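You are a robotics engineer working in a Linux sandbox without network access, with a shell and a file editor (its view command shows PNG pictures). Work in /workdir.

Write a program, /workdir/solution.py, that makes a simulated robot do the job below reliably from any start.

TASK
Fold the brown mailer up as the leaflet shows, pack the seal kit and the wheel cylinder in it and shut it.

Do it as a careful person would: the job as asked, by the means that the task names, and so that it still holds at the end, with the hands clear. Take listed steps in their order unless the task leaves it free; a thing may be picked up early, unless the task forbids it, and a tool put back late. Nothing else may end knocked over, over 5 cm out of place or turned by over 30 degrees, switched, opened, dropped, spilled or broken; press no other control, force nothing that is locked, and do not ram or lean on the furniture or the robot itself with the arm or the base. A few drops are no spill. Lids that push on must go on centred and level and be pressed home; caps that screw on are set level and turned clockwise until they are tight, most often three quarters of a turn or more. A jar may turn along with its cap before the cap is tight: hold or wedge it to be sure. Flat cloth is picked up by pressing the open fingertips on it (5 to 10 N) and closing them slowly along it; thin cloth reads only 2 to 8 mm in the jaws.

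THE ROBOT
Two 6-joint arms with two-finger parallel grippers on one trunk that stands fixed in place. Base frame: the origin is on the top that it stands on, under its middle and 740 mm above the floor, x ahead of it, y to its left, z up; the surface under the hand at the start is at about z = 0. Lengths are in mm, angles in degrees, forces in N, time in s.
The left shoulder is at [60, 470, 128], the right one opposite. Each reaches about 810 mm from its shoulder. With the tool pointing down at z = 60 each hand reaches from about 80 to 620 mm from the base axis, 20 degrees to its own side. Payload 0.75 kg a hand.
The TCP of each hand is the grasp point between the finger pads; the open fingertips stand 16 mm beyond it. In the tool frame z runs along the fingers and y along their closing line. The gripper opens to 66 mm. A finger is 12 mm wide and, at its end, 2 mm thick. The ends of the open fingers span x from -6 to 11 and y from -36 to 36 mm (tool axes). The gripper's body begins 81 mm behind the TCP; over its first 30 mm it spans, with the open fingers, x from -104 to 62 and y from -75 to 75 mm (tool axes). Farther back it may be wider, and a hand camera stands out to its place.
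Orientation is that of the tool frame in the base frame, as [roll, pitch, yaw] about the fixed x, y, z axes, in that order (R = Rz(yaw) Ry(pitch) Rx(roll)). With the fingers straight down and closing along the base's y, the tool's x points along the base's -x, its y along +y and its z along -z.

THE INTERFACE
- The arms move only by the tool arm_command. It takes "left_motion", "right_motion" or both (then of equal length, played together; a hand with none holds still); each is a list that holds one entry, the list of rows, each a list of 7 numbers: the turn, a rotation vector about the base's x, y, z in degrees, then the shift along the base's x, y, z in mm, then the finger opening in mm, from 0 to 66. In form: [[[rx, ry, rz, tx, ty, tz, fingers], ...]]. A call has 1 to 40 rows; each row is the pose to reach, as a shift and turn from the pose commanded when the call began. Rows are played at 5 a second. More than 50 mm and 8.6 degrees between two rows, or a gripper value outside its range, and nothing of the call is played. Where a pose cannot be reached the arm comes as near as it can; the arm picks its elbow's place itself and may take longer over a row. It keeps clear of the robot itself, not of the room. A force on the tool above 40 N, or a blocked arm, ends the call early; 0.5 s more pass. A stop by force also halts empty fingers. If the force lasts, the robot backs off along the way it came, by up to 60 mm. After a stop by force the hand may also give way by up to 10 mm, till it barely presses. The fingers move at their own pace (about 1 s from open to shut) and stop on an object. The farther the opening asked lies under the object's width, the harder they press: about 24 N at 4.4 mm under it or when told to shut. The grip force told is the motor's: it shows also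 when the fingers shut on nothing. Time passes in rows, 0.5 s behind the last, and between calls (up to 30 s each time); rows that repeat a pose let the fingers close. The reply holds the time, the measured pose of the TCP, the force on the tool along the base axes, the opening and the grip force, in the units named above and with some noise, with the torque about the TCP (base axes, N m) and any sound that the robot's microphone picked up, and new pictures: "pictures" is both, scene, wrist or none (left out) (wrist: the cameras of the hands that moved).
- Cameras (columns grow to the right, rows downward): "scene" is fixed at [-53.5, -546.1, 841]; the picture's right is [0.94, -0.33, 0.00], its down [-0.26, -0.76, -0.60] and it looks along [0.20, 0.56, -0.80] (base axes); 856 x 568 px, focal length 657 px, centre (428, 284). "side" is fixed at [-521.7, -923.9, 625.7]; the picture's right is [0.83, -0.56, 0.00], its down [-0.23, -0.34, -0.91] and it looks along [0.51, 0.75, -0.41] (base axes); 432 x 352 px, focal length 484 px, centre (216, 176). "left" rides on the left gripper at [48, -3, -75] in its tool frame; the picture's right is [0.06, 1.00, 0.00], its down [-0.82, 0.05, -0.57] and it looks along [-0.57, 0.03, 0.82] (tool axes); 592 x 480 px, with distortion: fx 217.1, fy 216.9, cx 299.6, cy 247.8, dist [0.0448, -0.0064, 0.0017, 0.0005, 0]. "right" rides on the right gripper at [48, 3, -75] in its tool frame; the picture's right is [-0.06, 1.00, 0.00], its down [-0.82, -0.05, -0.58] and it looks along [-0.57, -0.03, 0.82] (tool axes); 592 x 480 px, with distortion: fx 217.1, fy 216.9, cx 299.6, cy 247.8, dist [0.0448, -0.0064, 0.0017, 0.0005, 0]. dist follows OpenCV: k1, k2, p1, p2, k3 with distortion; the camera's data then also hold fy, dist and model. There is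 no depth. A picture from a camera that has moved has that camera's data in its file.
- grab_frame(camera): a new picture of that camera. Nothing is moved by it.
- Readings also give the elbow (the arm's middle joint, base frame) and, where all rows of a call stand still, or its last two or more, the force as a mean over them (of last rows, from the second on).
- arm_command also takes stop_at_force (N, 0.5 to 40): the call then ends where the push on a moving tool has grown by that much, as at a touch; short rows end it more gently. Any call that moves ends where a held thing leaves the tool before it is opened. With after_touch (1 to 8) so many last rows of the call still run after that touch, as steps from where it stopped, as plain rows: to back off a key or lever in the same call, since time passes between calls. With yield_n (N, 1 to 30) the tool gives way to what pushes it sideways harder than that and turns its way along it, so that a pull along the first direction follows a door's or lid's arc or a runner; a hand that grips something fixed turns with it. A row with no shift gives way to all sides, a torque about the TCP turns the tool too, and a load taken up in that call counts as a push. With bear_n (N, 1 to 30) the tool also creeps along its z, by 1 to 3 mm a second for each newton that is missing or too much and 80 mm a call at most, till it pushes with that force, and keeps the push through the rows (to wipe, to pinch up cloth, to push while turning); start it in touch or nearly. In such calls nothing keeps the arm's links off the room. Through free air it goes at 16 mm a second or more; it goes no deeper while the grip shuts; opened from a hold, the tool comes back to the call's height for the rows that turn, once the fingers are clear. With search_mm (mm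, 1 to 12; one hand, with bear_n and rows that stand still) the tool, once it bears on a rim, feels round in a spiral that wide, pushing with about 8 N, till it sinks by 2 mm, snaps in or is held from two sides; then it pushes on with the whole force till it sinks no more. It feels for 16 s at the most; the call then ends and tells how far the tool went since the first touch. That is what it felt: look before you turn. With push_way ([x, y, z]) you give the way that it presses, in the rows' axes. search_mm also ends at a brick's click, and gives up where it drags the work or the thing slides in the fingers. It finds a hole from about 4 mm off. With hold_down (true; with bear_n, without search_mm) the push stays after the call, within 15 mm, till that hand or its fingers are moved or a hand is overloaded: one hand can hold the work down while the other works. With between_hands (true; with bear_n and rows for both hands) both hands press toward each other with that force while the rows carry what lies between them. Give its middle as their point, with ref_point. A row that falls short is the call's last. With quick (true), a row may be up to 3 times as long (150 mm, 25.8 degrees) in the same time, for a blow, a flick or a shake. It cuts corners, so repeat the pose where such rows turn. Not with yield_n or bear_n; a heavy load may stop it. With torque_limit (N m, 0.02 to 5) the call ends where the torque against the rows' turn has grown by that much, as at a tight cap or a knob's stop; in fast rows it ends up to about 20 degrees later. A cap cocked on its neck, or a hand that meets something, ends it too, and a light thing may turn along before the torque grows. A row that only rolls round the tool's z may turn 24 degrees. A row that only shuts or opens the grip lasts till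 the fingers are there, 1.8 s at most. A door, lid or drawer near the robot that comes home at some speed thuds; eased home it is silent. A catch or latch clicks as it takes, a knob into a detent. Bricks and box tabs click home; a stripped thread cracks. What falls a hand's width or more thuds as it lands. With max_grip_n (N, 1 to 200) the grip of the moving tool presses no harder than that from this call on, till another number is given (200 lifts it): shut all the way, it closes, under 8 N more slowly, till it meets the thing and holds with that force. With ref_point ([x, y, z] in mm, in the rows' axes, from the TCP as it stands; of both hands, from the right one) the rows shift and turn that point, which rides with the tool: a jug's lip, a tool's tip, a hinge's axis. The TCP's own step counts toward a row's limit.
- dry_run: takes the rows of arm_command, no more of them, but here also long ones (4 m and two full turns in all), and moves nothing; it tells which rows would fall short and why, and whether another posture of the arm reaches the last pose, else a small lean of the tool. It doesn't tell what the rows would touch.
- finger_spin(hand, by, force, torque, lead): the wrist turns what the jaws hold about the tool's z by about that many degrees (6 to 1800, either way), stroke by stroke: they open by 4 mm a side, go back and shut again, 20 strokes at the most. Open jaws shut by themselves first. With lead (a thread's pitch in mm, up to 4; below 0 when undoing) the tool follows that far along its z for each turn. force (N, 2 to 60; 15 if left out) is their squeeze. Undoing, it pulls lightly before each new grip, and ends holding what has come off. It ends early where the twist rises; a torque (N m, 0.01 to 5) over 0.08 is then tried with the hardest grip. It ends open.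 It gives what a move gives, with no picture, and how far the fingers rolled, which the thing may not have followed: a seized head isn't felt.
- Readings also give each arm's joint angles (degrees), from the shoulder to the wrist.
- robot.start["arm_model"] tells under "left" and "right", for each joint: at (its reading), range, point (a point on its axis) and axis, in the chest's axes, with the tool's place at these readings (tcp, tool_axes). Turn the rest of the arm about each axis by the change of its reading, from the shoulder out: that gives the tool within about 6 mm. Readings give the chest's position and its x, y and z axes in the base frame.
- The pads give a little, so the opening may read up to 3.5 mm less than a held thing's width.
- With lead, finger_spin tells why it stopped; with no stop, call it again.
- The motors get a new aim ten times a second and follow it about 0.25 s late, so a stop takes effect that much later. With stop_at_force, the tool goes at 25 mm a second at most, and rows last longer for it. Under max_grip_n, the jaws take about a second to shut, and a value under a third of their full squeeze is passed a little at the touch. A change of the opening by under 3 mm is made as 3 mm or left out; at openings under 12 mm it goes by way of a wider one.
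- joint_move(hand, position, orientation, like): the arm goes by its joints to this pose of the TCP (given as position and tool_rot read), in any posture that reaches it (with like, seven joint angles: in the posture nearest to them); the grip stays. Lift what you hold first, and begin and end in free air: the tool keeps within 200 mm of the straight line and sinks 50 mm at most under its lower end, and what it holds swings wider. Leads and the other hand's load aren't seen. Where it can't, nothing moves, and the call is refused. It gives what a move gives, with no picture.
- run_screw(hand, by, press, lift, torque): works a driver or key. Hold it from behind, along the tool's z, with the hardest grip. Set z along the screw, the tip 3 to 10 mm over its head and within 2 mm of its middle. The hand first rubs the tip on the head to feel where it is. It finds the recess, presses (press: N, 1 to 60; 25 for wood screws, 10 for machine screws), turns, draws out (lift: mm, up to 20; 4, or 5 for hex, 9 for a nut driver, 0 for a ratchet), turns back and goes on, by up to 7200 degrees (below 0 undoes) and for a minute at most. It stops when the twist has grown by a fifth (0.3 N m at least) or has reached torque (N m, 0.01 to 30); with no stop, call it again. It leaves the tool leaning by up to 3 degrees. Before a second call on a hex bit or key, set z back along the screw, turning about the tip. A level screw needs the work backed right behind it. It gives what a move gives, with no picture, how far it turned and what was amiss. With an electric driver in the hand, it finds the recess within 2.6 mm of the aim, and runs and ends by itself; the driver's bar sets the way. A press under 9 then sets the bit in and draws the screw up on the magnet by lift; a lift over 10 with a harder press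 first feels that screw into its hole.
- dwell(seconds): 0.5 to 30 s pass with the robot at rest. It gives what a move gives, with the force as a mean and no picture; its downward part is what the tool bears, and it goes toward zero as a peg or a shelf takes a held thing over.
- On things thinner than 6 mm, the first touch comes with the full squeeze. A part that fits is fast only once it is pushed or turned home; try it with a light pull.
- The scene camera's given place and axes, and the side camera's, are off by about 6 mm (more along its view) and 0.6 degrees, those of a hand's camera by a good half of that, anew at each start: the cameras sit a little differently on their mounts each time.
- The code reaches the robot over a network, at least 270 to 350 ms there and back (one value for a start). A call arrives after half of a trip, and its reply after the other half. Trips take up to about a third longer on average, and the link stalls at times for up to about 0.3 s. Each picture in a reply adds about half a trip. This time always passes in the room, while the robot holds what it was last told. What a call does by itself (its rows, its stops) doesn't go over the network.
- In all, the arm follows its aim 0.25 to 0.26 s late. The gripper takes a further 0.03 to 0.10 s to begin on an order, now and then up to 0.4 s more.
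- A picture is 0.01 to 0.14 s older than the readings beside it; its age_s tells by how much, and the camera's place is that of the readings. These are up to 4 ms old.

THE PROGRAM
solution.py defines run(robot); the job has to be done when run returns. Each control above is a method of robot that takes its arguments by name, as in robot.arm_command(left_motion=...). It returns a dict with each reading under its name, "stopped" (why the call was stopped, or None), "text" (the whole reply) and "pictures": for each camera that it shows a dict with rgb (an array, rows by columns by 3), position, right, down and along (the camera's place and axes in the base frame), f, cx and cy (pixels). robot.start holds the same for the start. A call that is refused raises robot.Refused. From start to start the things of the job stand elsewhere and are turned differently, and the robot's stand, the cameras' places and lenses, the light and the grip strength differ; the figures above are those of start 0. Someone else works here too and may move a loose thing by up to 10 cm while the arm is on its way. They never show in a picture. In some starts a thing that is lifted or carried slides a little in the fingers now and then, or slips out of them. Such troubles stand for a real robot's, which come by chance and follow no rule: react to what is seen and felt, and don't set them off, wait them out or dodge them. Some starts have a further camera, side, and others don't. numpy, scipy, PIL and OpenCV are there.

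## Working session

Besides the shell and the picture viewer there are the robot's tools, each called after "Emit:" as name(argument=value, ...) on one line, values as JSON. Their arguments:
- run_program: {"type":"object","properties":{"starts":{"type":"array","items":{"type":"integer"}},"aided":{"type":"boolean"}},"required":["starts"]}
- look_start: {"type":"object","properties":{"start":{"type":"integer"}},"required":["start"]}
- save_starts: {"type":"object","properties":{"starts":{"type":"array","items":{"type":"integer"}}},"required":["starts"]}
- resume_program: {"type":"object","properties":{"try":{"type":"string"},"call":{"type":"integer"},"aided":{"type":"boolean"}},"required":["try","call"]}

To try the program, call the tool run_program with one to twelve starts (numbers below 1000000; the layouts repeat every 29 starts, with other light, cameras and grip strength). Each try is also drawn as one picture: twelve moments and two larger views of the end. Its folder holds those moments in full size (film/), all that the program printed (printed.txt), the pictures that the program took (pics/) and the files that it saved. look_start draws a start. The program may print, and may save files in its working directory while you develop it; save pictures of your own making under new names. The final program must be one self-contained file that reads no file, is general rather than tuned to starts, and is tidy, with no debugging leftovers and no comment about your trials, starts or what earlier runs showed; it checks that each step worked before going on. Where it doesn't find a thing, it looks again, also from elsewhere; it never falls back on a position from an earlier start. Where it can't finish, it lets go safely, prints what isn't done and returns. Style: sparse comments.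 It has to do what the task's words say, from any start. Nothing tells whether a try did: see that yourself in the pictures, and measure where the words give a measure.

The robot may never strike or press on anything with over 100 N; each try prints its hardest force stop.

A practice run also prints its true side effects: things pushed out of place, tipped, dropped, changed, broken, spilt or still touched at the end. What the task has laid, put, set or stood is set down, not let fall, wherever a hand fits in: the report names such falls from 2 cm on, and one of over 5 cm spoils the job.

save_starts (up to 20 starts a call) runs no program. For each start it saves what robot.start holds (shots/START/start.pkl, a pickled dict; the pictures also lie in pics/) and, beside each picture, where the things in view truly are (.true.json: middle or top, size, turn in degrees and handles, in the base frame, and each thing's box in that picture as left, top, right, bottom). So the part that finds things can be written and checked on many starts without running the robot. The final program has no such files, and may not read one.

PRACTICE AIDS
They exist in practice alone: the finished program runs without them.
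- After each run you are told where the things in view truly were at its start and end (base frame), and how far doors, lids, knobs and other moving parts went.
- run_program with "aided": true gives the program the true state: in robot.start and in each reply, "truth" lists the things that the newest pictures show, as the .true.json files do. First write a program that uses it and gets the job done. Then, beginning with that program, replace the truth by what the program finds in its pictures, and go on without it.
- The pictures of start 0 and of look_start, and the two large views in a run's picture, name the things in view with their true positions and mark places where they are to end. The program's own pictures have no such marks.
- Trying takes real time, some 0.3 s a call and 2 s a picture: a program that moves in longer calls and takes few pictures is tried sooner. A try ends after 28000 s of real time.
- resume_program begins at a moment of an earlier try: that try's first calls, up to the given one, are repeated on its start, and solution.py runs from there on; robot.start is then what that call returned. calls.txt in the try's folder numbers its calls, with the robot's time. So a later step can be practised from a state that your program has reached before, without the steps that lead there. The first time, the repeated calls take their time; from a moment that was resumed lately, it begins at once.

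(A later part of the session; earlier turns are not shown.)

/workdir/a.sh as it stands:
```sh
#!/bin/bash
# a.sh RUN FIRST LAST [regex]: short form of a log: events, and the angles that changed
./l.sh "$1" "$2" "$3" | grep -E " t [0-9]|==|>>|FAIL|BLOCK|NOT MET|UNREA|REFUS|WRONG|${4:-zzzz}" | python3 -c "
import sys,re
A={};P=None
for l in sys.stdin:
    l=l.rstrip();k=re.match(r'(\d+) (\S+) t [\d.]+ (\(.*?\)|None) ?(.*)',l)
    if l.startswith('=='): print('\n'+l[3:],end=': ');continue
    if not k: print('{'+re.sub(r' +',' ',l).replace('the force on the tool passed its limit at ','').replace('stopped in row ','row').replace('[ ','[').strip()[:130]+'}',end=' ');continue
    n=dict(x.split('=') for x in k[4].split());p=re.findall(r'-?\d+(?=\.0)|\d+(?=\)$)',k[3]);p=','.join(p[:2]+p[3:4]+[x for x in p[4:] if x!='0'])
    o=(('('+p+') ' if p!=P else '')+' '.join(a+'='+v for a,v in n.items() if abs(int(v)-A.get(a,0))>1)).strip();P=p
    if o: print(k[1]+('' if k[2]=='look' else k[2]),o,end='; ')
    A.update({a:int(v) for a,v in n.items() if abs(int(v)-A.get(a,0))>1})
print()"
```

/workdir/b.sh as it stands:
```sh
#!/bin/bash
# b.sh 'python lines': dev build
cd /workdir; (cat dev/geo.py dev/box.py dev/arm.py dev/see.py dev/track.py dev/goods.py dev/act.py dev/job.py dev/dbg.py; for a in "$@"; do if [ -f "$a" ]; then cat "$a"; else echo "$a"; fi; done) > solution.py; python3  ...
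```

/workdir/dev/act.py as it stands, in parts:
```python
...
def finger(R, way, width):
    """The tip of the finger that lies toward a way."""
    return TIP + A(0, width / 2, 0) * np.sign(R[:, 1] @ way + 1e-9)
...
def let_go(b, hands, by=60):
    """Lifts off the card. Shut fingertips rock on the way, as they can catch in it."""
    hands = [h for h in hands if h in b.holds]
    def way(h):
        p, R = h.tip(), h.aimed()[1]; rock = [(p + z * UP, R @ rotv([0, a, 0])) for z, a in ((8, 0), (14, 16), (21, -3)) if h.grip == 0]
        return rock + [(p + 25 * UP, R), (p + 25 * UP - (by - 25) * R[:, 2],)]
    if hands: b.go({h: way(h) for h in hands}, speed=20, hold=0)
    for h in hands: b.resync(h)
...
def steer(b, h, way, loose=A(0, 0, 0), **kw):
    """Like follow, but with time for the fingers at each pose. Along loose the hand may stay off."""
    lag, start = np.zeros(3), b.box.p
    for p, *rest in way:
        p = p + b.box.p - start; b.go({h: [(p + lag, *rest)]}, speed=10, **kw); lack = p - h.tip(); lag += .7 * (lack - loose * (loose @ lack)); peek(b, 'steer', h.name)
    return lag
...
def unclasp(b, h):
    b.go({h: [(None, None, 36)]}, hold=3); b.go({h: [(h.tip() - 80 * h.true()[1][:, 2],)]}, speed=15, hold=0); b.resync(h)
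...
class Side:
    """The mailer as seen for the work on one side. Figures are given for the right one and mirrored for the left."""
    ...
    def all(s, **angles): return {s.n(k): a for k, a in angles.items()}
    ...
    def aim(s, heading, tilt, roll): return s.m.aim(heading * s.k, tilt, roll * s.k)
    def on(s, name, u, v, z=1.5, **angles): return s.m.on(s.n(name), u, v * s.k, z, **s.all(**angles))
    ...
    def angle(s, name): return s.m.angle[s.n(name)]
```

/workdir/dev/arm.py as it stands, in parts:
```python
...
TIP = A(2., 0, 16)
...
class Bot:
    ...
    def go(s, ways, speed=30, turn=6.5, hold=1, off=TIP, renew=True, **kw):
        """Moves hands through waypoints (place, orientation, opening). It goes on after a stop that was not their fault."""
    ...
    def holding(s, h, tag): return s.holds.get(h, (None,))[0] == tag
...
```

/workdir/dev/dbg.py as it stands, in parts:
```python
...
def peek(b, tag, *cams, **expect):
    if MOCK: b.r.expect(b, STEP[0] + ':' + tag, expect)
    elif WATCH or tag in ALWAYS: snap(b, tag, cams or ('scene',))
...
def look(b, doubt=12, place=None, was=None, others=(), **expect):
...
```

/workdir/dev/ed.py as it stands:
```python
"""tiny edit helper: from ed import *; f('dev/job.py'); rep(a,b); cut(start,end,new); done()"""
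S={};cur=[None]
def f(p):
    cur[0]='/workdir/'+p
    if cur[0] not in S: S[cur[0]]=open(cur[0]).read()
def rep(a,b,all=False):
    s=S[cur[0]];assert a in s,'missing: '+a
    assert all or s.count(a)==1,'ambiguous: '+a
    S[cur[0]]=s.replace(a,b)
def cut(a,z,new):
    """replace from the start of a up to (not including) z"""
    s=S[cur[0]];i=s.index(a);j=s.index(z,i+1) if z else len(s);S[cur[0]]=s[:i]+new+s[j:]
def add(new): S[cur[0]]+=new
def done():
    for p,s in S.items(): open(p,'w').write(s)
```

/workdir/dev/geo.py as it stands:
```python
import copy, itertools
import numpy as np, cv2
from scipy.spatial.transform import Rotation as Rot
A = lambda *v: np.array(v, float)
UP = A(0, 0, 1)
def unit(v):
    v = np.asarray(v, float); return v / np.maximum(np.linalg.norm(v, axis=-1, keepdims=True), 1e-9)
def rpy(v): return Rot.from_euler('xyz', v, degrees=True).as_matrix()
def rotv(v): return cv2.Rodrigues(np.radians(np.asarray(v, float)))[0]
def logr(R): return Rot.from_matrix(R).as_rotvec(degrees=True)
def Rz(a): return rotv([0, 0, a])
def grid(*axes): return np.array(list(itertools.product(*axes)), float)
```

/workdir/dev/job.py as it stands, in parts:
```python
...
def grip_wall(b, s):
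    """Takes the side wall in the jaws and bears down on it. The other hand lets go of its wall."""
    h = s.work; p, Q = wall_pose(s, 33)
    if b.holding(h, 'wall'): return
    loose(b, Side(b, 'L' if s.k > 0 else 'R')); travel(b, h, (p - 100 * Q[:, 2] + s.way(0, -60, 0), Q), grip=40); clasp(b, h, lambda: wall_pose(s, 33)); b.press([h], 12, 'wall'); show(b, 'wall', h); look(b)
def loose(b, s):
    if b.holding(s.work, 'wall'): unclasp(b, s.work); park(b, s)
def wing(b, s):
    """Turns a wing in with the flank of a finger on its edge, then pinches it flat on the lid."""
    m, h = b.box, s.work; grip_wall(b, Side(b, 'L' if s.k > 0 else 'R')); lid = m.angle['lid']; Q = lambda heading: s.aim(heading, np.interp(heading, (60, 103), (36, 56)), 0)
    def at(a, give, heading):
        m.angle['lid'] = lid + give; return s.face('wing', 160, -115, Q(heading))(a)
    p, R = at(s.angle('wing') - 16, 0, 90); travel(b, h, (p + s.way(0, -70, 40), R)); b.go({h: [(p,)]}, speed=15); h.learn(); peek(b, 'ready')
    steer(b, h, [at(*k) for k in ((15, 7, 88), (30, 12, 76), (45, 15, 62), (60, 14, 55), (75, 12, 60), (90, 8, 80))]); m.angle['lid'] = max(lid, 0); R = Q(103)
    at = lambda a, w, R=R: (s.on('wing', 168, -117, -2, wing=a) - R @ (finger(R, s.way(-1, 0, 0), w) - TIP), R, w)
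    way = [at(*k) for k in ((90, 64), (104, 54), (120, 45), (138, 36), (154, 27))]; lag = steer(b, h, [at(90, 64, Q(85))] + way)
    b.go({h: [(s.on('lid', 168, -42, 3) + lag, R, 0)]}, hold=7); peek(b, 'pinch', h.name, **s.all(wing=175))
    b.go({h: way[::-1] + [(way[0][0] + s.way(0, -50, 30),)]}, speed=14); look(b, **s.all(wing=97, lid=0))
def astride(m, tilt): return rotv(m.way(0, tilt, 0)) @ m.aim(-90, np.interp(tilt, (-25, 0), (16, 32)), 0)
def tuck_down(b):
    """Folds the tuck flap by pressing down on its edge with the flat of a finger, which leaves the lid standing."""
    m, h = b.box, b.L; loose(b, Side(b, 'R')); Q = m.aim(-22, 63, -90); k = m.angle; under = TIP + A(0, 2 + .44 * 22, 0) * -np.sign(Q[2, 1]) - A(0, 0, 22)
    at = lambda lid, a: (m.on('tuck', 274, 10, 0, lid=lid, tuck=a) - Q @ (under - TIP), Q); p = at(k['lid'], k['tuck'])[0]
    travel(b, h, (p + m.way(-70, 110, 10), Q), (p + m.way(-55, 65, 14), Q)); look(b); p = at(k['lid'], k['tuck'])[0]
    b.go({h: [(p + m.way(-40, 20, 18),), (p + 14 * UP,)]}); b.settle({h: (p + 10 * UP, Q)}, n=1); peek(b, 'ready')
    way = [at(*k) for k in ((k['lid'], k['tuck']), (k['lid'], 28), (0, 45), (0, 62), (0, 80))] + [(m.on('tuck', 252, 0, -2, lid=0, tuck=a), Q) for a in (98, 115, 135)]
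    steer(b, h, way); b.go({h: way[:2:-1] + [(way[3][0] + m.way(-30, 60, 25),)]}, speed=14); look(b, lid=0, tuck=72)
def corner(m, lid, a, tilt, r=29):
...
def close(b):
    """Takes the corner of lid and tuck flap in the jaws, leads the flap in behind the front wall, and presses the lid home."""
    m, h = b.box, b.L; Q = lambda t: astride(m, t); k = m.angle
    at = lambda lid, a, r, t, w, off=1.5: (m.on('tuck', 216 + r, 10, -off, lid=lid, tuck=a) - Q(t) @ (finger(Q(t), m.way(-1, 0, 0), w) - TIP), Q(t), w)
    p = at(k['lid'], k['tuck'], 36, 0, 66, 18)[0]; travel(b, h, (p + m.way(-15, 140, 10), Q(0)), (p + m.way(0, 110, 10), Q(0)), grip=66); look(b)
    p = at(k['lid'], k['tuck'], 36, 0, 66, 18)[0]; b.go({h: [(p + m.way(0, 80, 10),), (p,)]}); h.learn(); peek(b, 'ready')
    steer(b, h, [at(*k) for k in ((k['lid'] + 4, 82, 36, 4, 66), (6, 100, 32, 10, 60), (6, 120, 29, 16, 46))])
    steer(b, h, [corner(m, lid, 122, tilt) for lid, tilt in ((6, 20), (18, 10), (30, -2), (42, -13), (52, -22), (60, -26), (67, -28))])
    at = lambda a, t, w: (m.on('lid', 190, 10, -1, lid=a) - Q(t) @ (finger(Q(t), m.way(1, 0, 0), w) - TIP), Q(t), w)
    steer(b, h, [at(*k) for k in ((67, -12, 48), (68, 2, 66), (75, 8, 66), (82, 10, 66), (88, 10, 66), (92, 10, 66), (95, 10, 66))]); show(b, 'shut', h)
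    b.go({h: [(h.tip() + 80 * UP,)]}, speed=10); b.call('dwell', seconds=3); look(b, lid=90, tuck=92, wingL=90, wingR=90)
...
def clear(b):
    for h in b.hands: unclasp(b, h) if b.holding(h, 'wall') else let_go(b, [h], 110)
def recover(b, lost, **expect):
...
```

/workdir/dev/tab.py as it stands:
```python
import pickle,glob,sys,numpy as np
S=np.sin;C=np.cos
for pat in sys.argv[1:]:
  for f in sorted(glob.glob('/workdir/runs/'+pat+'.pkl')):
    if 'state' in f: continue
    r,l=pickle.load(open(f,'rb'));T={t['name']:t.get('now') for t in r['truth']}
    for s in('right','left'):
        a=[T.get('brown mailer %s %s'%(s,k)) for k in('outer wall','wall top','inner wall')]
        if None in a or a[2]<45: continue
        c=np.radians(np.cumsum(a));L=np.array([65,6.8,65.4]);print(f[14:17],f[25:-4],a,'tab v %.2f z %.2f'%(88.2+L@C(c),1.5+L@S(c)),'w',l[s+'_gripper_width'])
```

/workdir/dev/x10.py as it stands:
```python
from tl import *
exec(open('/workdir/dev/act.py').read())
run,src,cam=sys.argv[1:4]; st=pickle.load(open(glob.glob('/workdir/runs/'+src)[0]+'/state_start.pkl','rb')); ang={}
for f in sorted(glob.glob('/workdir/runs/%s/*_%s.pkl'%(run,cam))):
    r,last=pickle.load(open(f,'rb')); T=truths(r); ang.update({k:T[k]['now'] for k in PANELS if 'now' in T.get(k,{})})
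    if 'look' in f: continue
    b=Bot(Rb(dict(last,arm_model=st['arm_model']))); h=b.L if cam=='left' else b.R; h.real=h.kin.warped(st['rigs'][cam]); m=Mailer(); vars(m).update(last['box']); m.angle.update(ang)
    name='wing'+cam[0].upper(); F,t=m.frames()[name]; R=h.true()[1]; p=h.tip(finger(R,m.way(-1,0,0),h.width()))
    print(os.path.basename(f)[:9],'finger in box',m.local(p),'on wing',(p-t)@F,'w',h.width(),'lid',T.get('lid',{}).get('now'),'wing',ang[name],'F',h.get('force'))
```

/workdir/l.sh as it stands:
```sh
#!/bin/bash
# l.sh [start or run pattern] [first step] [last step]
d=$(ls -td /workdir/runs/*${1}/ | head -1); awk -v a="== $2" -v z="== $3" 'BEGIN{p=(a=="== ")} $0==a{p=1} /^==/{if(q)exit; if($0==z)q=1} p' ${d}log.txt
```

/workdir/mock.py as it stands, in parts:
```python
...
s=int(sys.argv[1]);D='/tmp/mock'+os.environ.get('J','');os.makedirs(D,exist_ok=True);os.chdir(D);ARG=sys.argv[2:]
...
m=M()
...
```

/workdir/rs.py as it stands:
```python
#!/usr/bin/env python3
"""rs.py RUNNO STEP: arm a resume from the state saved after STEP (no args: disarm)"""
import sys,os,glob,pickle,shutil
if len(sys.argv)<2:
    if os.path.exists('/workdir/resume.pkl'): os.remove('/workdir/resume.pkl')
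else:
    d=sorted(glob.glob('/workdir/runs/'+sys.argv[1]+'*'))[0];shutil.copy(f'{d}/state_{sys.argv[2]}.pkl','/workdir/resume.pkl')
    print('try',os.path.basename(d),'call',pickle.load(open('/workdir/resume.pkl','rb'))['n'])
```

```bash
cd /workdir/dev; python3 - <<'EOF'
from ed import *
f('dev/job.py')
cut("    steer(b, h, [at(*k) for k in ((15, 7, 88)", "    b.go({h: [(s.on('lid', 168, -42, 3)", """    turn = [at(*k) for k in ((15, 7, 88), (30, 12, 76), (45, 15, 62), (60, 13, 55), (75, 8, 60), (88, 3, 76))]; m.angle['lid'] = lid + 2; R = Q(103)
    at = lambda a, w, R=R: (s.on('wing', 168, -111, -2, wing=a) - R @ (finger(R, s.way(-1, 0, 0), w) - TIP), R, w)
    way = [at(*k) for k in ((92, 58), (105, 49), (120, 42), (138, 33), (154, 25))]; lag = steer(b, h, turn + [at(90, w, Q(a)) for w, a in ((19, 80), (38, 82), (58, 86))] + way)
""")
rep("look(b, **s.all(wing=97, lid=0))", "look(b, **s.all(wing=95, lid=lid + 3))")
rep("m, h = b.box, b.L; loose(b, Side(b, 'R')); Q = m.aim(-22, 63, -90)", "m, h = b.box, b.L; grip_wall(b, Side(b, 'R')); Q = m.aim(-22, 63, -90)")
rep("m, h = b.box, b.L; Q = lambda t: astride(m, t); k = m.angle", "m, h = b.box, b.L; loose(b, Side(b, 'R')); Q = lambda t: astride(m, t); k = m.angle")
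done()
EOF
cd ..; ./b.sh; OWN=1 Q=1 ./mock.py 6 2>&1 | grep -E "wing|tuck_down|close" | cut -c1-170
```

```text
wingR:look [-37.  64. -79.] [ 22.  48. -44.] 
wingR:look [-43.  51. -75.] [ 22.  48. -44.] lbox:-5(finger/outerL)
wingR:ready [-43.  51. -75.] [ 63.  41. -93.] lbox:-5(finger/outerL)
wingR:steer [-43.  51. -75.] [ 64.  36. -91.] lbox:-5(finger/outerL) rbox:-5(finger/wingR)
wingR:steer [-43.  51. -75.] [ 43.  25. -59.] lbox:-5(finger/outerL)
wingR:steer [-43.  51. -75.] [ 5. 26. -7.] lbox:-5(finger/outerL)
wingR:steer [-43.  51. -75.] [-10.  28.  16.] lbox:-5(finger/outerL)
wingR:steer [-43.  51. -75.] [-4. 29.  6.] lbox:-5(finger/outerL)
wingR:steer [-43.  51. -75.] [ 34.  23. -46.] lbox:-5(finger/outerL)
wingR:steer [-43.  51. -75.] [ 44.  27. -60.] lbox:-5(finger/outerL)
wingR:steer [-43.  51. -75.] [ 49.  29. -67.] lbox:-5(finger/outerL) rbox:-7(finger/wingR)
wingR:steer [-43.  51. -75.] [ 56.  33. -78.] lbox:-5(finger/outerL)
wingR:steer [-43.  51. -75.] [  69.   51. -102.] lbox:-5(finger/outerL)
wingR:steer [-43.  51. -75.] [  69.   49. -102.] lbox:-5(finger/outerL)
wingR:steer [-43.  51. -75.] [  68.   49. -101.] lbox:-5(finger/outerL)
wingR:steer [-43.  51. -75.] [  68.   48. -100.] lbox:-5(finger/outerL)
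wingR:steer [-43.  51. -75.] [ 68.  48. -99.] lbox:-5(finger/outerL)
wingR:pinch [-43.  51. -75.] [  68.   49. -100.] lbox:-5(finger/outerL) rbox:-3(finger/wingR)
wingR:look [-43.  51. -75.] [  65.   56. -102.] lbox:-5(finger/outerL)
wingL:look [ 31.  73. -85.] [-35.  72. -83.] rway:12(rail/tuck) rfix:21(block/pole)
wingL:look [ 31.  73. -85.] [-38.  61. -81.] rfix:24(block/pole) rbox:-4(finger/outerR)
wingL:ready [  64.   50. -107.] [-38.  61. -81.] rbox:-4(finger/outerR)
wingL:steer [  65.   47. -105.] [-38.  61. -81.] lbox:-3(finger/wingL) rbox:-4(finger/outerR)
wingL:steer [ 55.  33. -82.] [-38.  61. -81.] rbox:-4(finger/outerR)
wingL:steer [ 23.  26. -34.] [-38.  61. -81.] rbox:-4(finger/outerR)
wingL:steer [ 5. 24. -7.] [-38.  61. -81.] rbox:-4(finger/outerR)
wingL:steer [ 11.  26. -16.] [-38.  61. -81.] rbox:-4(finger/outerR)
wingL:steer [ 50.  28. -71.] [-38.  61. -81.] rbox:-4(finger/outerR)
wingL:steer [ 56.  34. -81.] [-38.  61. -81.] rbox:-4(finger/outerR)
wingL:steer [ 58.  37. -86.] [-38.  61. -81.] lbox:-4(finger/wingL) rbox:-4(finger/outerR)
wingL:steer [ 62.  41. -94.] [-38.  61. -81.] rbox:-4(finger/outerR)
wingL:steer [  68.   59. -114.] [-38.  61. -81.] rbox:-4(finger/outerR)
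wingL:steer [  69.   58. -114.] [-38.  61. -81.] rbox:-4(finger/outerR)
wingL:steer [  69.   57. -113.] [-38.  61. -81.] rbox:-4(finger/outerR)
wingL:steer [  69.   56. -113.] [-38.  61. -81.] rbox:-4(finger/outerR)
wingL:steer [  69.   56. -112.] [-38.  61. -81.] rbox:-4(finger/outerR)
wingL:pinch [  69.   56. -112.] [-38.  61. -81.] lbox:-4(finger/wingL) rbox:-4(finger/outerR)
wingL:look [  63.   67. -112.] [-38.  61. -81.] rbox:-4(finger/outerR)
tuck_down:look [-70.  52.   4.] [-38.  61. -81.] rbox:-4(finger/outerR)
tuck_down:ready [-70.  47.   0.] [-38.  61. -81.] hh:11(block/body) rbox:-4(finger/outerR)
tuck_down:steer [-72.  46.   3.] [-38.  61. -81.] hh:15(block/body) lbox:-0(finger/tuck) rbox:-4(finger/outerR)
tuck_down:steer [-72.  48.   4.] [-38.  61. -81.] hh:7(block/body) lbox:0(finger/tuck) rbox:-4(finger/outerR)
tuck_down:steer [-73.  52.  10.] [-38.  61. -81.] hh:-14(block/body) rbox:-4(finger/outerR)
tuck_down:steer [-75.  53.  13.] [-38.  61. -81.] hh:-18(block/body) rbox:-4(finger/outerR)
tuck_down:steer [-77.  53.  18.] [-38.  61. -81.] hh:-20(block/body) rbox:-4(finger/outerR)
tuck_down:steer [-79.  53.  21.] [-38.  61. -81.] hh:-23(block/body) rbox:-4(finger/outerR)
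tuck_down:steer [-80.  52.  23.] [-38.  61. -81.] hh:-23(block/body) rbox:-4(finger/outerR)
tuck_down:steer [-82.  51.  26.] [-38.  61. -81.] hh:-23(block/body) rbox:-4(finger/outerR)
tuck_down:look [-71.  58.  11.] [-38.  61. -81.] hh:-25(block/body) rbox:-4(finger/outerR)
close:look [ 29.  65. -64.] [ 26.  54. -57.] rfix:20(block/pole)
close:ready [ 24.  60. -50.] [ 26.  54. -57.] 
close:steer [ 28.  58. -52.] [ 26.  54. -57.] lbox:-2(finger/tuck)
close:steer [ 33.  61. -54.] [ 26.  54. -57.] lbox:-6(finger/tuck)
close:steer [ 37.  65. -55.] [ 26.  54. -57.] lbox:-7(finger/tuck)
close:steer [ 39.  67. -54.] [ 26.  54. -57.] lbox:-4(finger/tuck)
close:steer [ 34.  56. -54.] [ 26.  54. -57.] lbox:-10(finger/tuck)
close:steer [ 22.  43. -48.] [ 26.  54. -57.] lbox:-4(finger/tuck)
close:steer [ -1.  40. -27.] [ 26.  54. -57.] lbox:-11(finger/tuck)
close:steer [-21.  43.  -9.] [ 26.  54. -57.] lbox:-6(finger/tuck)
close:steer [-30.  43.  -0.] [ 26.  54. -57.] 
close:steer [-34.  41.   5.] [ 26.  54. -57.] lbox:2(rail/tuck)
close:steer [ -2.  35. -23.] [ 26.  54. -57.] lbox:-5(rail/tuck)
close:steer [ 28.  37. -48.] [ 26.  54. -57.] lbox:-14(rail/tuck)
close:steer [ 35.  41. -52.] [ 26.  54. -57.] lbox:-15(rail/tuck)
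close:steer [ 38.  42. -55.] [ 26.  54. -57.] lbox:-13(rail/tuck)
close:steer [ 39.  40. -56.] [ 26.  54. -57.] lbox:-12(rail/wingL)
close:steer [ 40.  39. -57.] [ 26.  54. -57.] lbox:-14(rail/wingL)
close:steer [ 40.  39. -58.] [ 26.  54. -57.] lbox:-15(rail/wingL)
close:look [ 31.  51. -45.] [ 26.  54. -57.] 
close:end [ 29.  66. -43.] [ 26.  54. -57.] 
```

```bash
cd /workdir; for hd in -36 -45; do sed -i -E "s/Q = m.aim\(-[0-9]+, 63, -90\)/Q = m.aim($hd, 63, -90)/" dev/job.py; ./b.sh; OWN=1 Q=1 STOP=tuck_down ./mock.py 6 2>&1 | grep -E "tuck_down" | cut -c1-170; done
```

```text
tuck_down:look [-70.  35.  -5.] [-38.  61. -81.] rbox:-4(finger/outerR)
tuck_down:ready [-69.  29.  -8.] [-38.  61. -81.] hh:22(block/body) rbox:-4(finger/outerR)
tuck_down:steer [-72.  29.  -5.] [-38.  61. -81.] hh:23(block/body) lbox:-1(finger/tuck) rbox:-4(finger/outerR)
tuck_down:steer [-74.  31.  -2.] [-38.  61. -81.] hh:14(block/body) lbox:-1(finger/tuck) rbox:-4(finger/outerR)
tuck_down:steer [-77.  36.   5.] [-38.  61. -81.] hh:6(block/body) rbox:-4(finger/outerR)
tuck_down:steer [-81.  37.  10.] [-38.  61. -81.] hh:3(block/body) rbox:-4(finger/outerR)
tuck_down:steer [-85.  37.  16.] [-38.  61. -81.] hh:2(block/body) rbox:-4(finger/outerR)
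tuck_down:steer [-89.  37.  21.] [-38.  61. -81.] hh:5(block/body) rbox:-4(finger/outerR)
tuck_down:steer [-92.  36.  24.] [-38.  61. -81.] hh:7(block/body) rbox:-4(finger/outerR)
tuck_down:steer [-96.  36.  28.] [-38.  61. -81.] hh:7(block/body) rbox:-4(finger/outerR)
tuck_down:look [-74.  41.   4.] [-38.  61. -81.] hh:-0(block/body) rbox:-4(finger/outerR)
tuck_down:end [-65.  57.  -4.] [-33.  85. -86.] rfix:-3(block/pole)
tuck_down:look [-64.  23. -17.] [-38.  61. -81.] rbox:-4(finger/outerR)
tuck_down:ready [-63.  18. -20.] [-38.  61. -81.] lwp:8(/) rbox:-4(finger/outerR)
tuck_down:steer [-68.  17. -15.] [-38.  61. -81.] lwp:7(/) lbox:-1(finger/tuck) rbox:-4(finger/outerR)
tuck_down:steer [-71.  19. -10.] [-38.  61. -81.] lwp:8(/) lbox:-1(finger/tuck) rbox:-4(finger/outerR)
tuck_down:steer [-79.  24.   1.] [-38.  61. -81.] hh:19(block/body) lwp:10(/) rbox:-4(finger/outerR)
tuck_down:steer [-85.  25.   8.] [-38.  61. -81.] hh:17(block/body) rbox:-4(finger/outerR)
tuck_down:steer [-92.  26.  16.] [-38.  61. -81.] hh:14(block/body) rbox:-4(finger/outerR)
tuck_down:steer [-99.  25.  23.] [-38.  61. -81.] hh:19(block/body) rbox:-4(finger/outerR)
tuck_down:steer [-104.   26.   29.] [-38.  61. -81.] hh:25(finger/rail) rbox:-4(finger/outerR)
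tuck_down:steer [-109.   25.   34.] [-38.  61. -81.] hh:23(block/body) rbox:-4(finger/outerR)
tuck_down:look [-74.  29.  -3.] [-38.  61. -81.] hh:13(block/body) rbox:-4(finger/outerR)
tuck_down:end [-60.  44. -16.] [-33.  85. -86.] rfix:-3(block/pole)
```

```bash
cd /workdir/dev; python3 - <<'EOF'
from ed import *
f('dev/job.py')
rep("Q = m.aim(-45, 63, -90)", "Q = m.aim(-31, 63, -90)")
rep("m.on('tuck', 274, 10, 0, lid=lid, tuck=a)", "m.on('tuck', 274, 33, 0, lid=lid, tuck=a)")
rep("m.on('tuck', 252, 0, -2, lid=0, tuck=a)", "m.on('tuck', 252, 22, -2, lid=0, tuck=a)")
rep("way[3][0] + m.way(-30, 60, 25)", "way[3][0] + m.way(-20, 70, 25)")
rep("(p + m.way(-70, 110, 10), Q), (p + m.way(-55, 65, 14), Q))", "(p + m.way(-70, 95, 10), Q), (p + m.way(-55, 50, 14), Q))")
rep("""    for h in b.hands: unclasp(b, h) if b.holding(h, 'wall') else let_go(b, [h], 110)""", """    for end in 'LR': loose(b, Side(b, end))
    for h in b.hands: let_go(b, [h], 110)""")
done()
EOF
cd ..; ./b.sh; OWN=1 Q=1 ./mock.py 6 2>&1 | grep -E "tuck_down|close:(look|ready)" | cut -c1-170
```

```text
tuck_down:look [-70.  41.  -2.] [-38.  61. -81.] rbox:-4(finger/outerR)
tuck_down:ready [-71.  34.  -4.] [-38.  61. -81.] rbox:-4(finger/outerR)
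tuck_down:steer [-73.  34.  -1.] [-38.  61. -81.] lbox:-1(finger/tuck) rbox:-4(finger/outerR)
tuck_down:steer [-74.  36.   1.] [-38.  61. -81.] hh:24(block/body) lbox:-1(finger/tuck) rbox:-4(finger/outerR)
tuck_down:steer [-77.  41.   8.] [-38.  61. -81.] hh:16(block/body) rbox:-4(finger/outerR)
tuck_down:steer [-80.  42.  12.] [-38.  61. -81.] hh:12(block/body) rbox:-4(finger/outerR)
tuck_down:steer [-83.  42.  18.] [-38.  61. -81.] hh:10(block/body) rbox:-4(finger/outerR)
tuck_down:steer [-86.  42.  22.] [-38.  61. -81.] hh:16(block/body) rbox:-4(finger/outerR)
tuck_down:steer [-89.  41.  25.] [-38.  61. -81.] hh:16(block/body) rbox:-4(finger/outerR)
tuck_down:steer [-92.  41.  28.] [-38.  61. -81.] hh:16(block/body) rbox:-4(finger/outerR)
tuck_down:look [-73.  45.   4.] [-38.  61. -81.] hh:9(block/body) rbox:-4(finger/outerR)
close:look [ 29.  65. -64.] [ 26.  54. -57.] rfix:20(block/pole)
close:ready [ 24.  60. -50.] [ 26.  54. -57.] 
close:look [ 31.  51. -45.] [ 26.  54. -57.] 
```

```bash
cd /workdir; ./rs.py 081_start8 wingR; ./b.sh "ALWAYS+=('pinch','ready')"
```

```text
try 081_start8 call 762
```

Emit:
resume_program(try="081_start8", call=762, aided=true)

```text
start 8: the program ran to its end; ended at 1382 s after 96 calls; force stops 0; side effects: none; picture: runs/083_start8/film.png
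truly, at the start (base frame, mm): brown mailer middle [110.0, 201.0, 2.0], turned -124.0 degrees; seal kit middle [138.0, -207.0, 20.0], turned -108.0 degrees; brown mailer inside top [114.0, 198.0, 3.0], turned -124.0 degrees; wheel cylinder middle [47.0, -177.0, 25.0], turned -108.0 degrees; brown mailer tuck flap middle [313.0, 63.0, 2.0], turned to -0.0 degrees (shut 90.0, open 0.0); brown mailer right lid wing middle [191.0, 24.0, 2.0], turned to 0.0 degrees (shut 90.0, open 0.0); brown mailer lid middle [248.0, 107.0, 2.0], turned to -0.0 degrees (shut 90.0, open 0.0); brown mailer right back ear middle [118.0, 65.0, 2.0], turned to 0.0 degrees (shut 90.0, open 0.0); brown mailer back wall middle [180.0, 153.0, 2.0], turned to -0.0 degrees (shut 90.0, open 0.0); brown mailer left lid wing middle [304.0, 191.0, 2.0], turned to 0.0 degrees (shut 90.0, open 0.0); brown mailer left back ear middle [239.0, 243.0, 2.0], turned to 0.0 degrees (shut 90.0, open 0.0); brown mailer right outer wall middle [43.0, 100.0, 2.0], turned to -0.0 degrees (shut 90.0, open 0.0); brown mailer left inner wall middle [218.0, 359.0, 2.0], turned to -0.0 degrees (shut 90.0, open 0.0); box leaflet middle [599.0, 78.0, 133.0], turned -97.0 degrees; goods board middle [95.0, -192.0, 6.0], turned -108.0 degrees; brown mailer left wall top middle [198.0, 331.0, 2.0], turned to -0.0 degrees (shut 90.0, open 0.0)
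truly, at the end (base frame, mm): brown mailer left wall top middle [266.0, 148.0, 67.0], turned to 80.7 degrees (shut 90.0, open 0.0); brown mailer lid middle [267.0, 63.0, 64.0], turned to 91.4 degrees (shut 90.0, open 0.0); brown mailer left lid wing middle [267.0, 138.0, 41.0], turned to 95.0 degrees (shut 90.0, open 0.0); goods board middle [95.0, -192.0, 6.0], turned -108.0 degrees; brown mailer left inner wall middle [266.0, 145.0, 36.0], turned to 98.6 degrees (shut 90.0, open 0.0); brown mailer left outer wall middle [266.0, 152.0, 34.0], turned to 89.6 degrees (shut 90.0, open 0.0); brown mailer front wall middle [215.0, 63.0, 34.0], turned to 89.2 degrees (shut 90.0, open 0.0); brown mailer tuck flap middle [218.0, 63.0, 33.0], turned to 88.2 degrees (shut 90.0, open 0.0); brown mailer right wall top middle [268.0, -22.0, 67.0], turned to 82.1 degrees (shut 90.0, open 0.0); brown mailer back wall middle [318.0, 64.0, 34.0], turned to 91.2 degrees (shut 90.0, open 0.0); blue shorts middle [345.0, -374.0, 33.0], its own corners (two of the hem, then the upper outer ends) [[337.0, -426.0, 1.0], [454.0, -421.0, 1.0], [468.0, -313.0, 3.0], [319.0, -286.0, 3.0]], the middle of its top edge [424.0, -358.0, 1.0], 18% lying open; brown mailer right outer wall middle [268.0, -25.0, 34.0], turned to 89.6 degrees (shut 90.0, open 0.0); brown mailer right lid wing middle [269.0, -12.0, 41.0], turned to 94.0 degrees (shut 90.0, open 0.0); brown mailer right inner wall middle [268.0, -18.0, 36.0], turned to 97.2 degrees (shut 90.0, open 0.0); box leaflet middle [599.0, 78.0, 133.0], turned -97.0 degrees
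truly, parts that move: brown mailer tuck flap turns from 90 (shut) to 0 (open) degrees: -0 at the start, -0 to 131.1 on the way, 88.2 at the end; brown mailer right lid wing turns from 90 (shut) to 0 (open) degrees: 0 at the start, 0 to 94.3 on the way, 94 at the end; brown mailer lid turns from 90 (shut) to 0 (open) degrees: -0 at the start, -8.2 to 91.5 on the way, 91.4 at the end; brown mailer right back ear turns from 90 (shut) to 0 (open) degrees: 0 at the start, 0 to 89.5 on the way, 89.5 at the end; brown mailer back wall turns from 90 (shut) to 0 (open) degrees: -0 at the start, -0 to 91.2 on the way, 91.2 at the end; brown mailer left lid wing turns from 90 (shut) to 0 (open) degrees: 0 at the start, -0.5 to 172 on the way, 95 at the end; brown mailer left back ear turns from 90 (shut) to 0 (open) degrees: 0 at the start, 0 to 89.5 on the way, 89.5 at the end; brown mailer right outer wall turns from 90 (shut) to 0 (open) degrees: -0 at the start, -0 to 90 on the way, 89.6 at the end
```

```bash
cd /workdir; ./a.sh 083_start8 wingL close | cut -c1-600; cd dev; python3 x10.py 083_start8 081_start8 left | head -3
```

```text
wingL: 771 (266,59,2) front=90 back=91 lid=-6 tuck=16 fearL=90 outerL=90 topL=80 innerL=99 fearR=90 bearR=90 wingR=94 outerR=90 topR=82 innerR=97; {WRONG [2.9 1.2 0.2] front=94/90} 779 (267,60,2); {WRONG [2.4 1.7 0.7] front=94/90} 782ready bearL=90; 798pinch (268,61,2) lid=-2 wingL=172; 802 lid=-6 wingL=96; 
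tuck_down: 822 (269,61,2) tuck=68; 
close: 855 (267,63,1) lid=91 tuck=88; 
798_pinch finger in box [ 47.6  42.3 119.7] on wing [169.6 111.9   2. ] w 8.2 lid -2.0 wing 172.0 F [-8.5  9.   3. ]
```

```bash
cd /workdir; python3 dev/tab.py '080_start*/*_pinch_*' '080_start*/*_bear_*' '07[0-2]*/*_pinch_*' '07[0-2]*/*_bear_*' '06[6-9]*/*' 2>&1 | awk '{print}' | cut -c1-120 | head -70
```

```text
080 377_pinch_right [89.1, 92.4, 71.1] tab v 62.87 z 3.91 w 21.0
080 404_pinch_right [89.9, 70.4, 109.7] tab v 81.91 z 3.39 w 8.6
080 /409_pinch_right [89.9, 70.4, 109.7] tab v 81.91 z 3.39 w 8.8
080 /495_pinch_right [89.9, 70.6, 109.5] tab v 81.90 z 3.37 w 8.5
080 /653_pinch_left [89.7, 76.1, 103.1] tab v 80.69 z 2.78 w 66.0
080 /653_pinch_left [89.9, 69.7, 110.4] tab v 81.94 z 3.47 w 8.7
080 /771_pinch_right [89.7, 79.2, 101.1] tab v 81.87 z 2.41 w 8.4
080 /809_pinch_left [89.8, 77.3, 102.9] tab v 81.80 z 2.62 w 8.6
080 /829_pinch_left [89.7, 77.8, 102.5] tab v 81.90 z 2.57 w 8.6
080 /849_pinch_left [89.7, 78.0, 102.3] tab v 81.90 z 2.55 w 8.6
080 /366_pinch_right [90.0, 69.4, 110.7] tab v 81.95 z 3.49 w 8.4
080 /507_pinch_left [89.6, 80.0, 99.3] tab v 80.71 z 2.34 w 66.1
080 /507_pinch_left [90.0, 69.5, 110.6] tab v 81.94 z 3.48 w 8.7
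080 /616_pinch_right [89.9, 80.4, 99.9] tab v 81.84 z 2.25 w 8.4
080 /653_pinch_left [89.7, 80.5, 99.9] tab v 81.95 z 2.26 w 8.4
080 488_pinch_right [90.0, 69.3, 110.7] tab v 81.84 z 3.50 w 8.6
080 802_pinch_left [89.6, 79.9, 99.4] tab v 80.71 z 2.35 w 65.3
080 802_pinch_left [90.4, 57.8, 121.7] tab v 81.85 z 4.68 w 8.4
072 414_pinch_left [89.6, 81.8, 97.5] tab v 80.67 z 2.13 w 65.9
072 414_pinch_left [89.9, 70.7, 109.4] tab v 81.90 z 3.36 w 8.9
072 417_bear_left [89.6, 81.8, 97.5] tab v 80.67 z 2.13 w 65.6
072 417_bear_left [89.7, 82.4, 98.0] tab v 81.92 z 2.03 w 9.7
066 311_off_scene [89.7, 76.2, 103.0] tab v 80.69 z 2.77 w 34.3
066 312_off_right [89.7, 76.3, 102.9] tab v 80.69 z 2.76 w 34.3
066 318_p6_right [90.4, 92.9, 86.4] tab v 80.62 z 0.71 w 0.0
066 320_p12_right [90.4, 94.0, 85.7] tab v 81.08 z 0.58 w 0.0
066 322_p18_right [89.6, 94.7, 84.6] tab v 80.62 z 0.60 w 0.0
066 324_p24_right [89.6, 94.8, 84.6] tab v 80.73 z 0.59 w 0.0
066 327_off_scene [89.6, 94.7, 84.6] tab v 80.62 z 0.60 w 0.0
066 328_off_right [89.6, 94.7, 84.6] tab v 80.62 z 0.60 w 0.0
066 329_off_left [89.6, 94.7, 84.6] tab v 80.62 z 0.60 w 0.0
067 289_roll148_right [88.8, 97.7, 48.7] tab v 45.48 z 12.01 w 37.8
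067 292_roll158_right [90.3, 98.7, 56.3] tab v 53.81 z 6.02 w 30.5
067 294_pinch_right [90.0, 70.2, 109.9] tab v 81.92 z 3.40 w 8.6
067 301_p7_right [90.4, 68.7, 110.0] tab v 80.37 z 3.53 w 4.1
067 303_p12_right [90.4, 68.7, 110.0] tab v 80.37 z 3.53 w 4.1
067 305_p17_right [90.4, 68.7, 110.0] tab v 80.37 z 3.53 w 4.6
067 308_off_scene [89.9, 69.3, 109.3] tab v 80.24 z 3.54 w 3.5
067 319_before_left [49.7, 52.9, 63.1] tab v 65.38 z 73.86 w 0.0
067 326_flip_left [49.6, 52.9, 63.1] tab v 65.51 z 73.90 w 0.0
067 329_let_left [49.5, 52.9, 63.1] tab v 65.64 z 73.94 w 0.0
067 337_flip_left [49.4, 52.9, 63.1] tab v 65.76 z 73.98 w 0.0
067 340_let_left [49.4, 52.9, 63.1] tab v 65.76 z 73.98 w 0.0
067 345_failed_scene [50.1, 55.1, 63.6] tab v 63.96 z 70.63 w 65.9
067 346_failed_left [50.1, 55.1, 63.6] tab v 63.96 z 70.63 w 65.9
067 347_failed_right [50.1, 55.1, 63.6] tab v 63.96 z 70.63 w 65.9
068 296_rock_right [89.9, 71.1, 109.0] tab v 81.88 z 3.31 w 8.9
068 298_rock_right [90.0, 74.8, 105.4] tab v 81.87 z 2.88 w 8.4
068 300_back_right [90.0, 69.2, 110.8] tab v 81.84 z 3.51 w 9.2
068 302_bear_right [89.9, 72.3, 107.8] tab v 81.84 z 3.18 w 9.2
068 304_light_right [89.9, 73.1, 107.1] tab v 81.92 z 3.09 w 9.7
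068 306_bear_right [89.6, 82.8, 97.0] tab v 81.23 z 2.00 w 11.1
068 308_failed_scene [89.6, 82.8, 96.5] tab v 80.66 z 2.01 w 25.9
068 309_failed_left [89.6, 82.8, 96.5] tab v 80.66 z 2.01 w 25.9
068 310_failed_right [89.6, 82.8, 96.5] tab v 80.66 z 2.01 w 25.9
069 297_bear_right [89.7, 81.5, 98.5] tab v 81.48 z 2.14 w 10.8
069 301_off_scene [89.6, 81.7, 97.6] tab v 80.68 z 2.14 w 34.3
069 305_moved_scene [89.6, 81.8, 97.5] tab v 80.67 z 2.13 w 0.0
069 307_moved_scene [89.6, 81.8, 97.5] tab v 80.67 z 2.13 w 0.0
069 312_before_left [89.6, 81.8, 97.5] tab v 80.67 z 2.13 w 0.0
069 318_failed_scene [89.6, 81.8, 97.5] tab v 80.67 z 2.13 w 0.0
069 319_failed_left [89.6, 81.8, 97.5] tab v 80.67 z 2.13 w 0.0
```

```bash
cd /workdir; ./l.sh 081_start13 side_overL side_overL | head -40 | cut -c1-200; ./l.sh 081_start80 side_overL side_overL | head -24 | cut -c1-200
```

```text
== side_overL
  seen 0.90 1
543 look t 849.7 ([271.0, 56.0, 2.0], -2.0, 0) front=89 fearL=92 bearL=88 outerL=76 topL=9 innerL=26 fearR=89 bearR=89 outerR=90 topR=80 innerR=99
  fine [ 1.5 -0.1  0.4]
551 pinch l tip [-9.2 84.4 18.6] err [-0.7 -1.6 -1.2] F [  5. -12.  -3.] w 8.4
553 bear l tip [-3.8 83.4 11.8] err [ 5.4 -1.  -6.7] F [-6. 10. 23.] w 9.8
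559 bear l tip [-0.  81.6 10. ] err [ 9.2 -6.  -8.1] F [-9. 14. 30.] w 11.5
  seen 0.86 3
568 look t 893.9 ([272.0, 55.0, 2.0], -3.0, 0) front=89 back=89 fearL=89 topL=34 innerL=71 fearR=89 bearR=89 outerR=90 topR=80 innerR=99
  fine [ 2.  -1.1  0.1]
  NOT MET {'outerL': 52, 'innerL': 71}
UNREACHABLE left [260.6 119.8  64.8] [ 53.3  -2.  135.1  61.3  16.9 173.5] 7.657491247080818
UNREACHABLE left [261.2 118.9  61.6] [ 54.2  -0.8 135.2  60.9  14.7 173.5] 21.390402731145173
UNREACHABLE left [261.9 118.   58.3] [ 55.1   0.4 135.3  60.8  12.3 173.5] 35.17813508236756
UNREACHABLE left [263.7 118.   53.1] [ 55.4   0.3 135.3  60.5  11.8 173.5] 14.657919064434068
UNREACHABLE left [265.3 117.8  48.6] [ 55.8   1.8 135.2  60.5  10.2 173.5] 29.385834319415235
UNREACHABLE left [267.  117.6  44. ] [ 56.4   3.5 135.2  60.7   8.3 173.5] 44.154777681192655
UNREACHABLE left [268.6 117.4  39.4] [ 57.1   5.1 135.2  61.3   6.1 173.5] 58.915695578257086
UNREACHABLE left [268.7 118.1  36.4] [ 57.    3.2 135.3  60.9   7.2 173.5] 15.223048181816822
UNREACHABLE left [268.5 118.4  34.3] [ 57.2   4.3 135.3  61.1   6.4 173.5] 30.468398967086088
UNREACHABLE left [268.4 118.8  32.2] [ 57.5   5.4 135.4  61.5   5.4 173.5] 45.71327921253673
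UNREACHABLE left [268.3 119.1  30.2] [ 57.9   6.6 135.5  62.1   4.1 173.5] 60.92174300092314
576 >> stopped in row 5 (left hand): the held thing left the tool
UNREACHABLE left [268.3 120.4  27.6] [ 57.7   4.4 135.7  61.5   5.3 173.5] 15.818453903790306
UNREACHABLE left [268.3 121.3  26.1] [ 57.8   5.4 135.8  61.7   4.6 173.5] 31.636716512470418
UNREACHABLE left [268.2 122.2  24.6] [ 58.    6.4 135.9  62.    3.7 173.5] 47.431275774798095
UNREACHABLE left [268.1 123.1  23.1] [ 58.4   7.5 136.1  62.6   2.5 173.5] 63.164602048512194
578 >> stopped in row 4 (left hand): the held thing left the tool
UNREACHABLE left [268.2 124.5  21. ] [ 58.1   4.9 136.4  61.9   4.  173.5] 13.093947984175092
UNREACHABLE left [268.2 125.6  19.9] [ 58.1   5.7 136.5  61.9   3.4 173.5] 26.181592003849445
UNREACHABLE left [268.2 126.6  18.8] [ 58.2   6.5 136.6  62.1   2.8 173.5] 39.25068436000116
UNREACHABLE left [268.1 127.6  17.7] [ 58.4   7.3 136.7  62.4   2.  173.5] 52.28333418765112
  BLOCKED Blocked
582 blocked t 924.1 ([272.0, 49.0, 2.0], -3.0, 0) front=89 back=89 fearL=90 bearL=89 outerL=87 topL=45 innerL=102 fearR=89 bearR=89 outerR=90 topR=80 innerR=99
UNREACHABLE left [266.6 128.2  29.8] [ 57.5   2.1 137.3  61.5   5.2 173.5] 1.887235446657812
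UNREACHABLE left [265.  132.8  37.6] [ 57.    0.1 138.3  61.1   5.9 173.5] 3.8294899453216162
UNREACHABLE left [263.4 137.5  45.4] [ 56.3  -1.9 139.3  60.6   6.8 173.5] 5.81811561855341
UNREACHABLE left [260.5 143.   55.2] [ 55.7  -4.4 140.5  60.1   7.9 173.5] 8.487239531381295
UNREACHABLE left [257.6 148.5  65. ] [ 54.9  -7.  141.6  59.6   9.2 173.5] 11.209684861646398
UNREACHABLE left [254.7 154.   74.8] [ 54.   -9.5 142.6  59.   10.6 173.5] 13.956719176145487
== side_overL
  seen 0.92 1
533 look t 870.2 ([276.0, 57.0, 2.0], -2.0, 0) front=89 fearL=92 bearL=88 outerL=76 topL=9 innerL=27 fearR=89 bearR=89 outerR=90 topR=81 innerR=98
  fine [ 0.3  0.7 -0.4]
540 >> stopped in row 2 (left hand): the held thing left the tool
542 pinch l tip [-11.5  90.4  21.4] err [ 0.3  1.  -0.5] F [  6. -12.  -4.] w 8.6
544 bear l tip [-5.5 81.4 10.8] err [  6.   -9.  -10.6] F [ 2. -1. 19.] w 10.1
550 bear l tip [-4.5 79.4 10.4] err [  7.1 -11.3 -11.2] F [-4.  7. 28.] w 11.0
  seen 0.90 3
559 look t 916.6 ([274.0, 64.0, 2.0], -7.0, 0) front=89 back=89 fearL=89 topL=34 innerL=78 fearR=89 bearR=89 outerR=90 topR=81 innerR=98
  WRONG [ 0.4  0.6 -0.4] topL=56/34 innerL=57/78
  NOT MET {'outerL': 50, 'innerL': 57}
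  hold r [ 1.4  6.4 -3.4] F [-0.3 -1.1 24. ]
  seen 0.89 1
568 look t 929.4 ([276.0, 69.0, 2.0], -7.0, 0) front=89 back=89 fearL=89 topL=34 innerL=77 fearR=89 bearR=89 outerR=90 topR=81 innerR=98
  WRONG [ 0.3  0.4 -0.8] topL=55/34 innerL=58/77
UNREACHABLE left [267.4 135.7  58.7] [ 47.6  -2.2 134.   53.   22.6 173.5] 10.48514311905848
UNREACHABLE left [267.9 134.9  55.2] [ 48.   -1.  134.   51.9  21.2 173.5] 24.055651977882054
UNREACHABLE left [270.1 134.6  51. ] [ 48.2  -0.7 133.7  51.3  20.9 173.5] 12.093314305807292
UNREACHABLE left [272.2 134.1  47.1] [ 48.2   0.6 133.5  50.7  19.9 173.5] 24.297284181954982
UNREACHABLE left [274.4 133.7  43.3] [ 48.3   1.9 133.4  50.2  18.8 173.5] 36.61978131916467
UNREACHABLE left [276.5 133.2  39.4] [ 48.4   3.2 133.3  49.8  17.5 173.5] 49.07014256922579
UNREACHABLE left [276.6 134.2  36.2] [ 48.6   2.1 133.1  49.7  18.5 173.5] 12.688999640712424
UNREACHABLE left [276.6 134.8  33.7] [ 48.7   2.9 133.4  49.7  17.6 173.5] 25.469600991852534
```

```bash
cd /workdir; ./rs.py; cat > /tmp/x.py <<'EOF'
def seat(b, s):
    h = s.work
    for lean, u in ((-15, -10), (-10, -4), (-7, 0), (-15, 6)):
        for t in (4, -3, -7):
            b.go({h: [(s.at(u, -85, 20), rotv(b.box.way(0, lean, 0)) @ s.aim(90, t, 90), 9)]}); peek(b, 'T%d/%d/%d' % (lean, u, t), **s.all(outer=90, top=76, inner=103, fear=90, bear=90))
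    b.seated.add(s.end); b.go({h: [(s.at(-10, -85, 110), None, 34)]})
EOF
./b.sh /tmp/x.py; OWN=1 Q=1 STOP=side_overL ./mock.py 6 2>&1 | grep -E "side_over" | sed 's/[lr]box:-[0-9]*(finger[^)]*)//g' | cut -c1-170
```

```text
side_overR:look [ 33.  31. 122.] [ -11.   68. -112.] rbox:1(finger/innerR)
side_overR:steer [ 33.  31. 122.] [ -10.   69. -111.] 
side_overR:steer [ 33.  31. 122.] [ -10.   64. -111.] 
side_overR:steer [ 33.  31. 122.] [ -10.   62. -110.] hh:24(cam/finger) 
side_overR:steer [ 33.  31. 122.] [ -11.   59. -109.] hh:20(cam/rail) rbox:-9(rail/innerR)
side_overR:steer [ 33.  31. 122.] [ -12.   60. -108.] hh:17(cam/rail) rbox:-15(rail/innerR)
side_overR:steer [ 33.  31. 122.] [ -12.   62. -108.] hh:20(cam/rail) rbox:-15(rail/innerR)
side_overR:steer [ 33.  31. 122.] [ -13.   64. -107.] hh:19(cam/rail) rbox:-15(rail/innerR)
side_overR:pinch [ 33.  31. 122.] [ -14.   66. -107.] hh:24(cam/rail) 
side_overR:T-15/-10/4 [ 33.  31. 122.] [ -14.   66. -107.] 
side_overR:T-15/-10/-3 [ 33.  31. 122.] [ -16.   78. -107.] hh:14(cam/rail) rbox:0(finger/outerR)
side_overR:T-15/-10/-7 [ 33.  31. 122.] [ -17.   86. -108.] hh:8(cam/rail) 
side_overR:T-10/-4/4 [ 33.  31. 122.] [  -8.   69. -112.] hh:13(cam/rail) 
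side_overR:T-10/-4/-3 [ 33.  31. 122.] [ -11.   83. -111.] hh:13(cam/rail) rbox:0(finger/outerR)
side_overR:T-10/-4/-7 [ 33.  31. 122.] [ -12.   91. -111.] hh:8(cam/rail) 
side_overR:T-7/0/4 [ 33.  31. 122.] [  -5.   72. -114.] hh:14(cam/rail) 
side_overR:T-7/0/-3 [ 33.  31. 122.] [  -8.   86. -113.] hh:13(cam/rail) rbox:0(finger/outerR)
side_overR:T-7/0/-7 [ 33.  31. 122.] [  -9.   96. -114.] hh:7(cam/rail) 
side_overR:T-15/6/4 [ 33.  31. 122.] [ -13.   66. -109.] hh:12(cam/rail) 
side_overR:T-15/6/-3 [ 33.  31. 122.] [ -15.   80. -109.] hh:13(cam/rail) rbox:0(finger/outerR)
side_overR:T-15/6/-7 [ 33.  31. 122.] [ -17.   88. -110.] hh:8(cam/rail) 
side_overR:look [ 33.  31. 122.] [ -17.  107. -114.] hh:17(cam/rail)
side_overL:look [ -12.   54. -113.] [ 13.  58. 124.] lbox:1(finger/innerL)
side_overL:steer [ -11.   51. -111.] [ 13.  58. 124.] 
side_overL:steer [ -11.   45. -110.] [ 13.  58. 124.] 
side_overL:steer [ -13.   41. -108.] [ 13.  58. 124.] hh:24(finger/cam) 
side_overL:steer [ -14.   37. -106.] [ 13.  58. 124.] hh:20(rail/cam) lbox:-9(rail/innerL)
side_overL:steer [ -15.   38. -105.] [ 13.  58. 124.] hh:19(rail/cam) lbox:-15(rail/innerL)
side_overL:steer [ -17.   39. -103.] [ 13.  58. 124.] hh:19(rail/cam) lbox:-15(rail/innerL)
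side_overL:steer [ -18.   41. -102.] [ 13.  58. 124.] hh:18(rail/cam) lbox:-15(rail/innerL)
side_overL:pinch [ -18.   43. -102.] [ 13.  58. 124.] hh:23(rail/cam) 
side_overL:T-15/-10/4 [ -18.   43. -102.] [ 13.  58. 124.] 
side_overL:T-15/-10/-3 [ -19.   52. -100.] [ 13.  58. 124.] hh:13(rail/cam) lbox:0(finger/outerL)
side_overL:T-15/-10/-7 [-20.  57. -99.] [ 13.  58. 124.] hh:8(rail/cam) 
side_overL:T-10/-4/4 [ -10.   45. -111.] [ 13.  58. 124.] hh:16(rail/cam) 
side_overL:T-10/-4/-3 [ -13.   54. -108.] [ 13.  58. 124.] hh:16(rail/cam) lbox:0(finger/outerL)
side_overL:T-10/-4/-7 [ -14.   59. -106.] [ 13.  58. 124.] hh:11(rail/cam) 
side_overL:T-7/0/4 [  -6.   47. -116.] [ 13.  58. 124.] hh:20(rail/finger) 
side_overL:T-7/0/-3 [  -9.   55. -112.] [ 13.  58. 124.] hh:17(rail/rail) lbox:0(finger/outerL)
side_overL:T-7/0/-7 [ -11.   60. -110.] [ 13.  58. 124.] hh:11(rail/rail) 
side_overL:T-15/6/4 [ -17.   42. -105.] [ 13.  58. 124.] hh:17(rail/finger) 
side_overL:T-15/6/-3 [ -19.   52. -102.] [ 13.  58. 124.] hh:17(rail/cam) lbox:0(finger/outerL)
side_overL:T-15/6/-7 [ -20.   57. -101.] [ 13.  58. 124.] hh:11(rail/cam) 
side_overL:look [ -17.   72. -105.] [ 13.  58. 124.] hh:12(rail/cam)
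side_overL:end [ -16.   88. -106.] [ 11.  90. 127.] hh:15(rail/cam)
```

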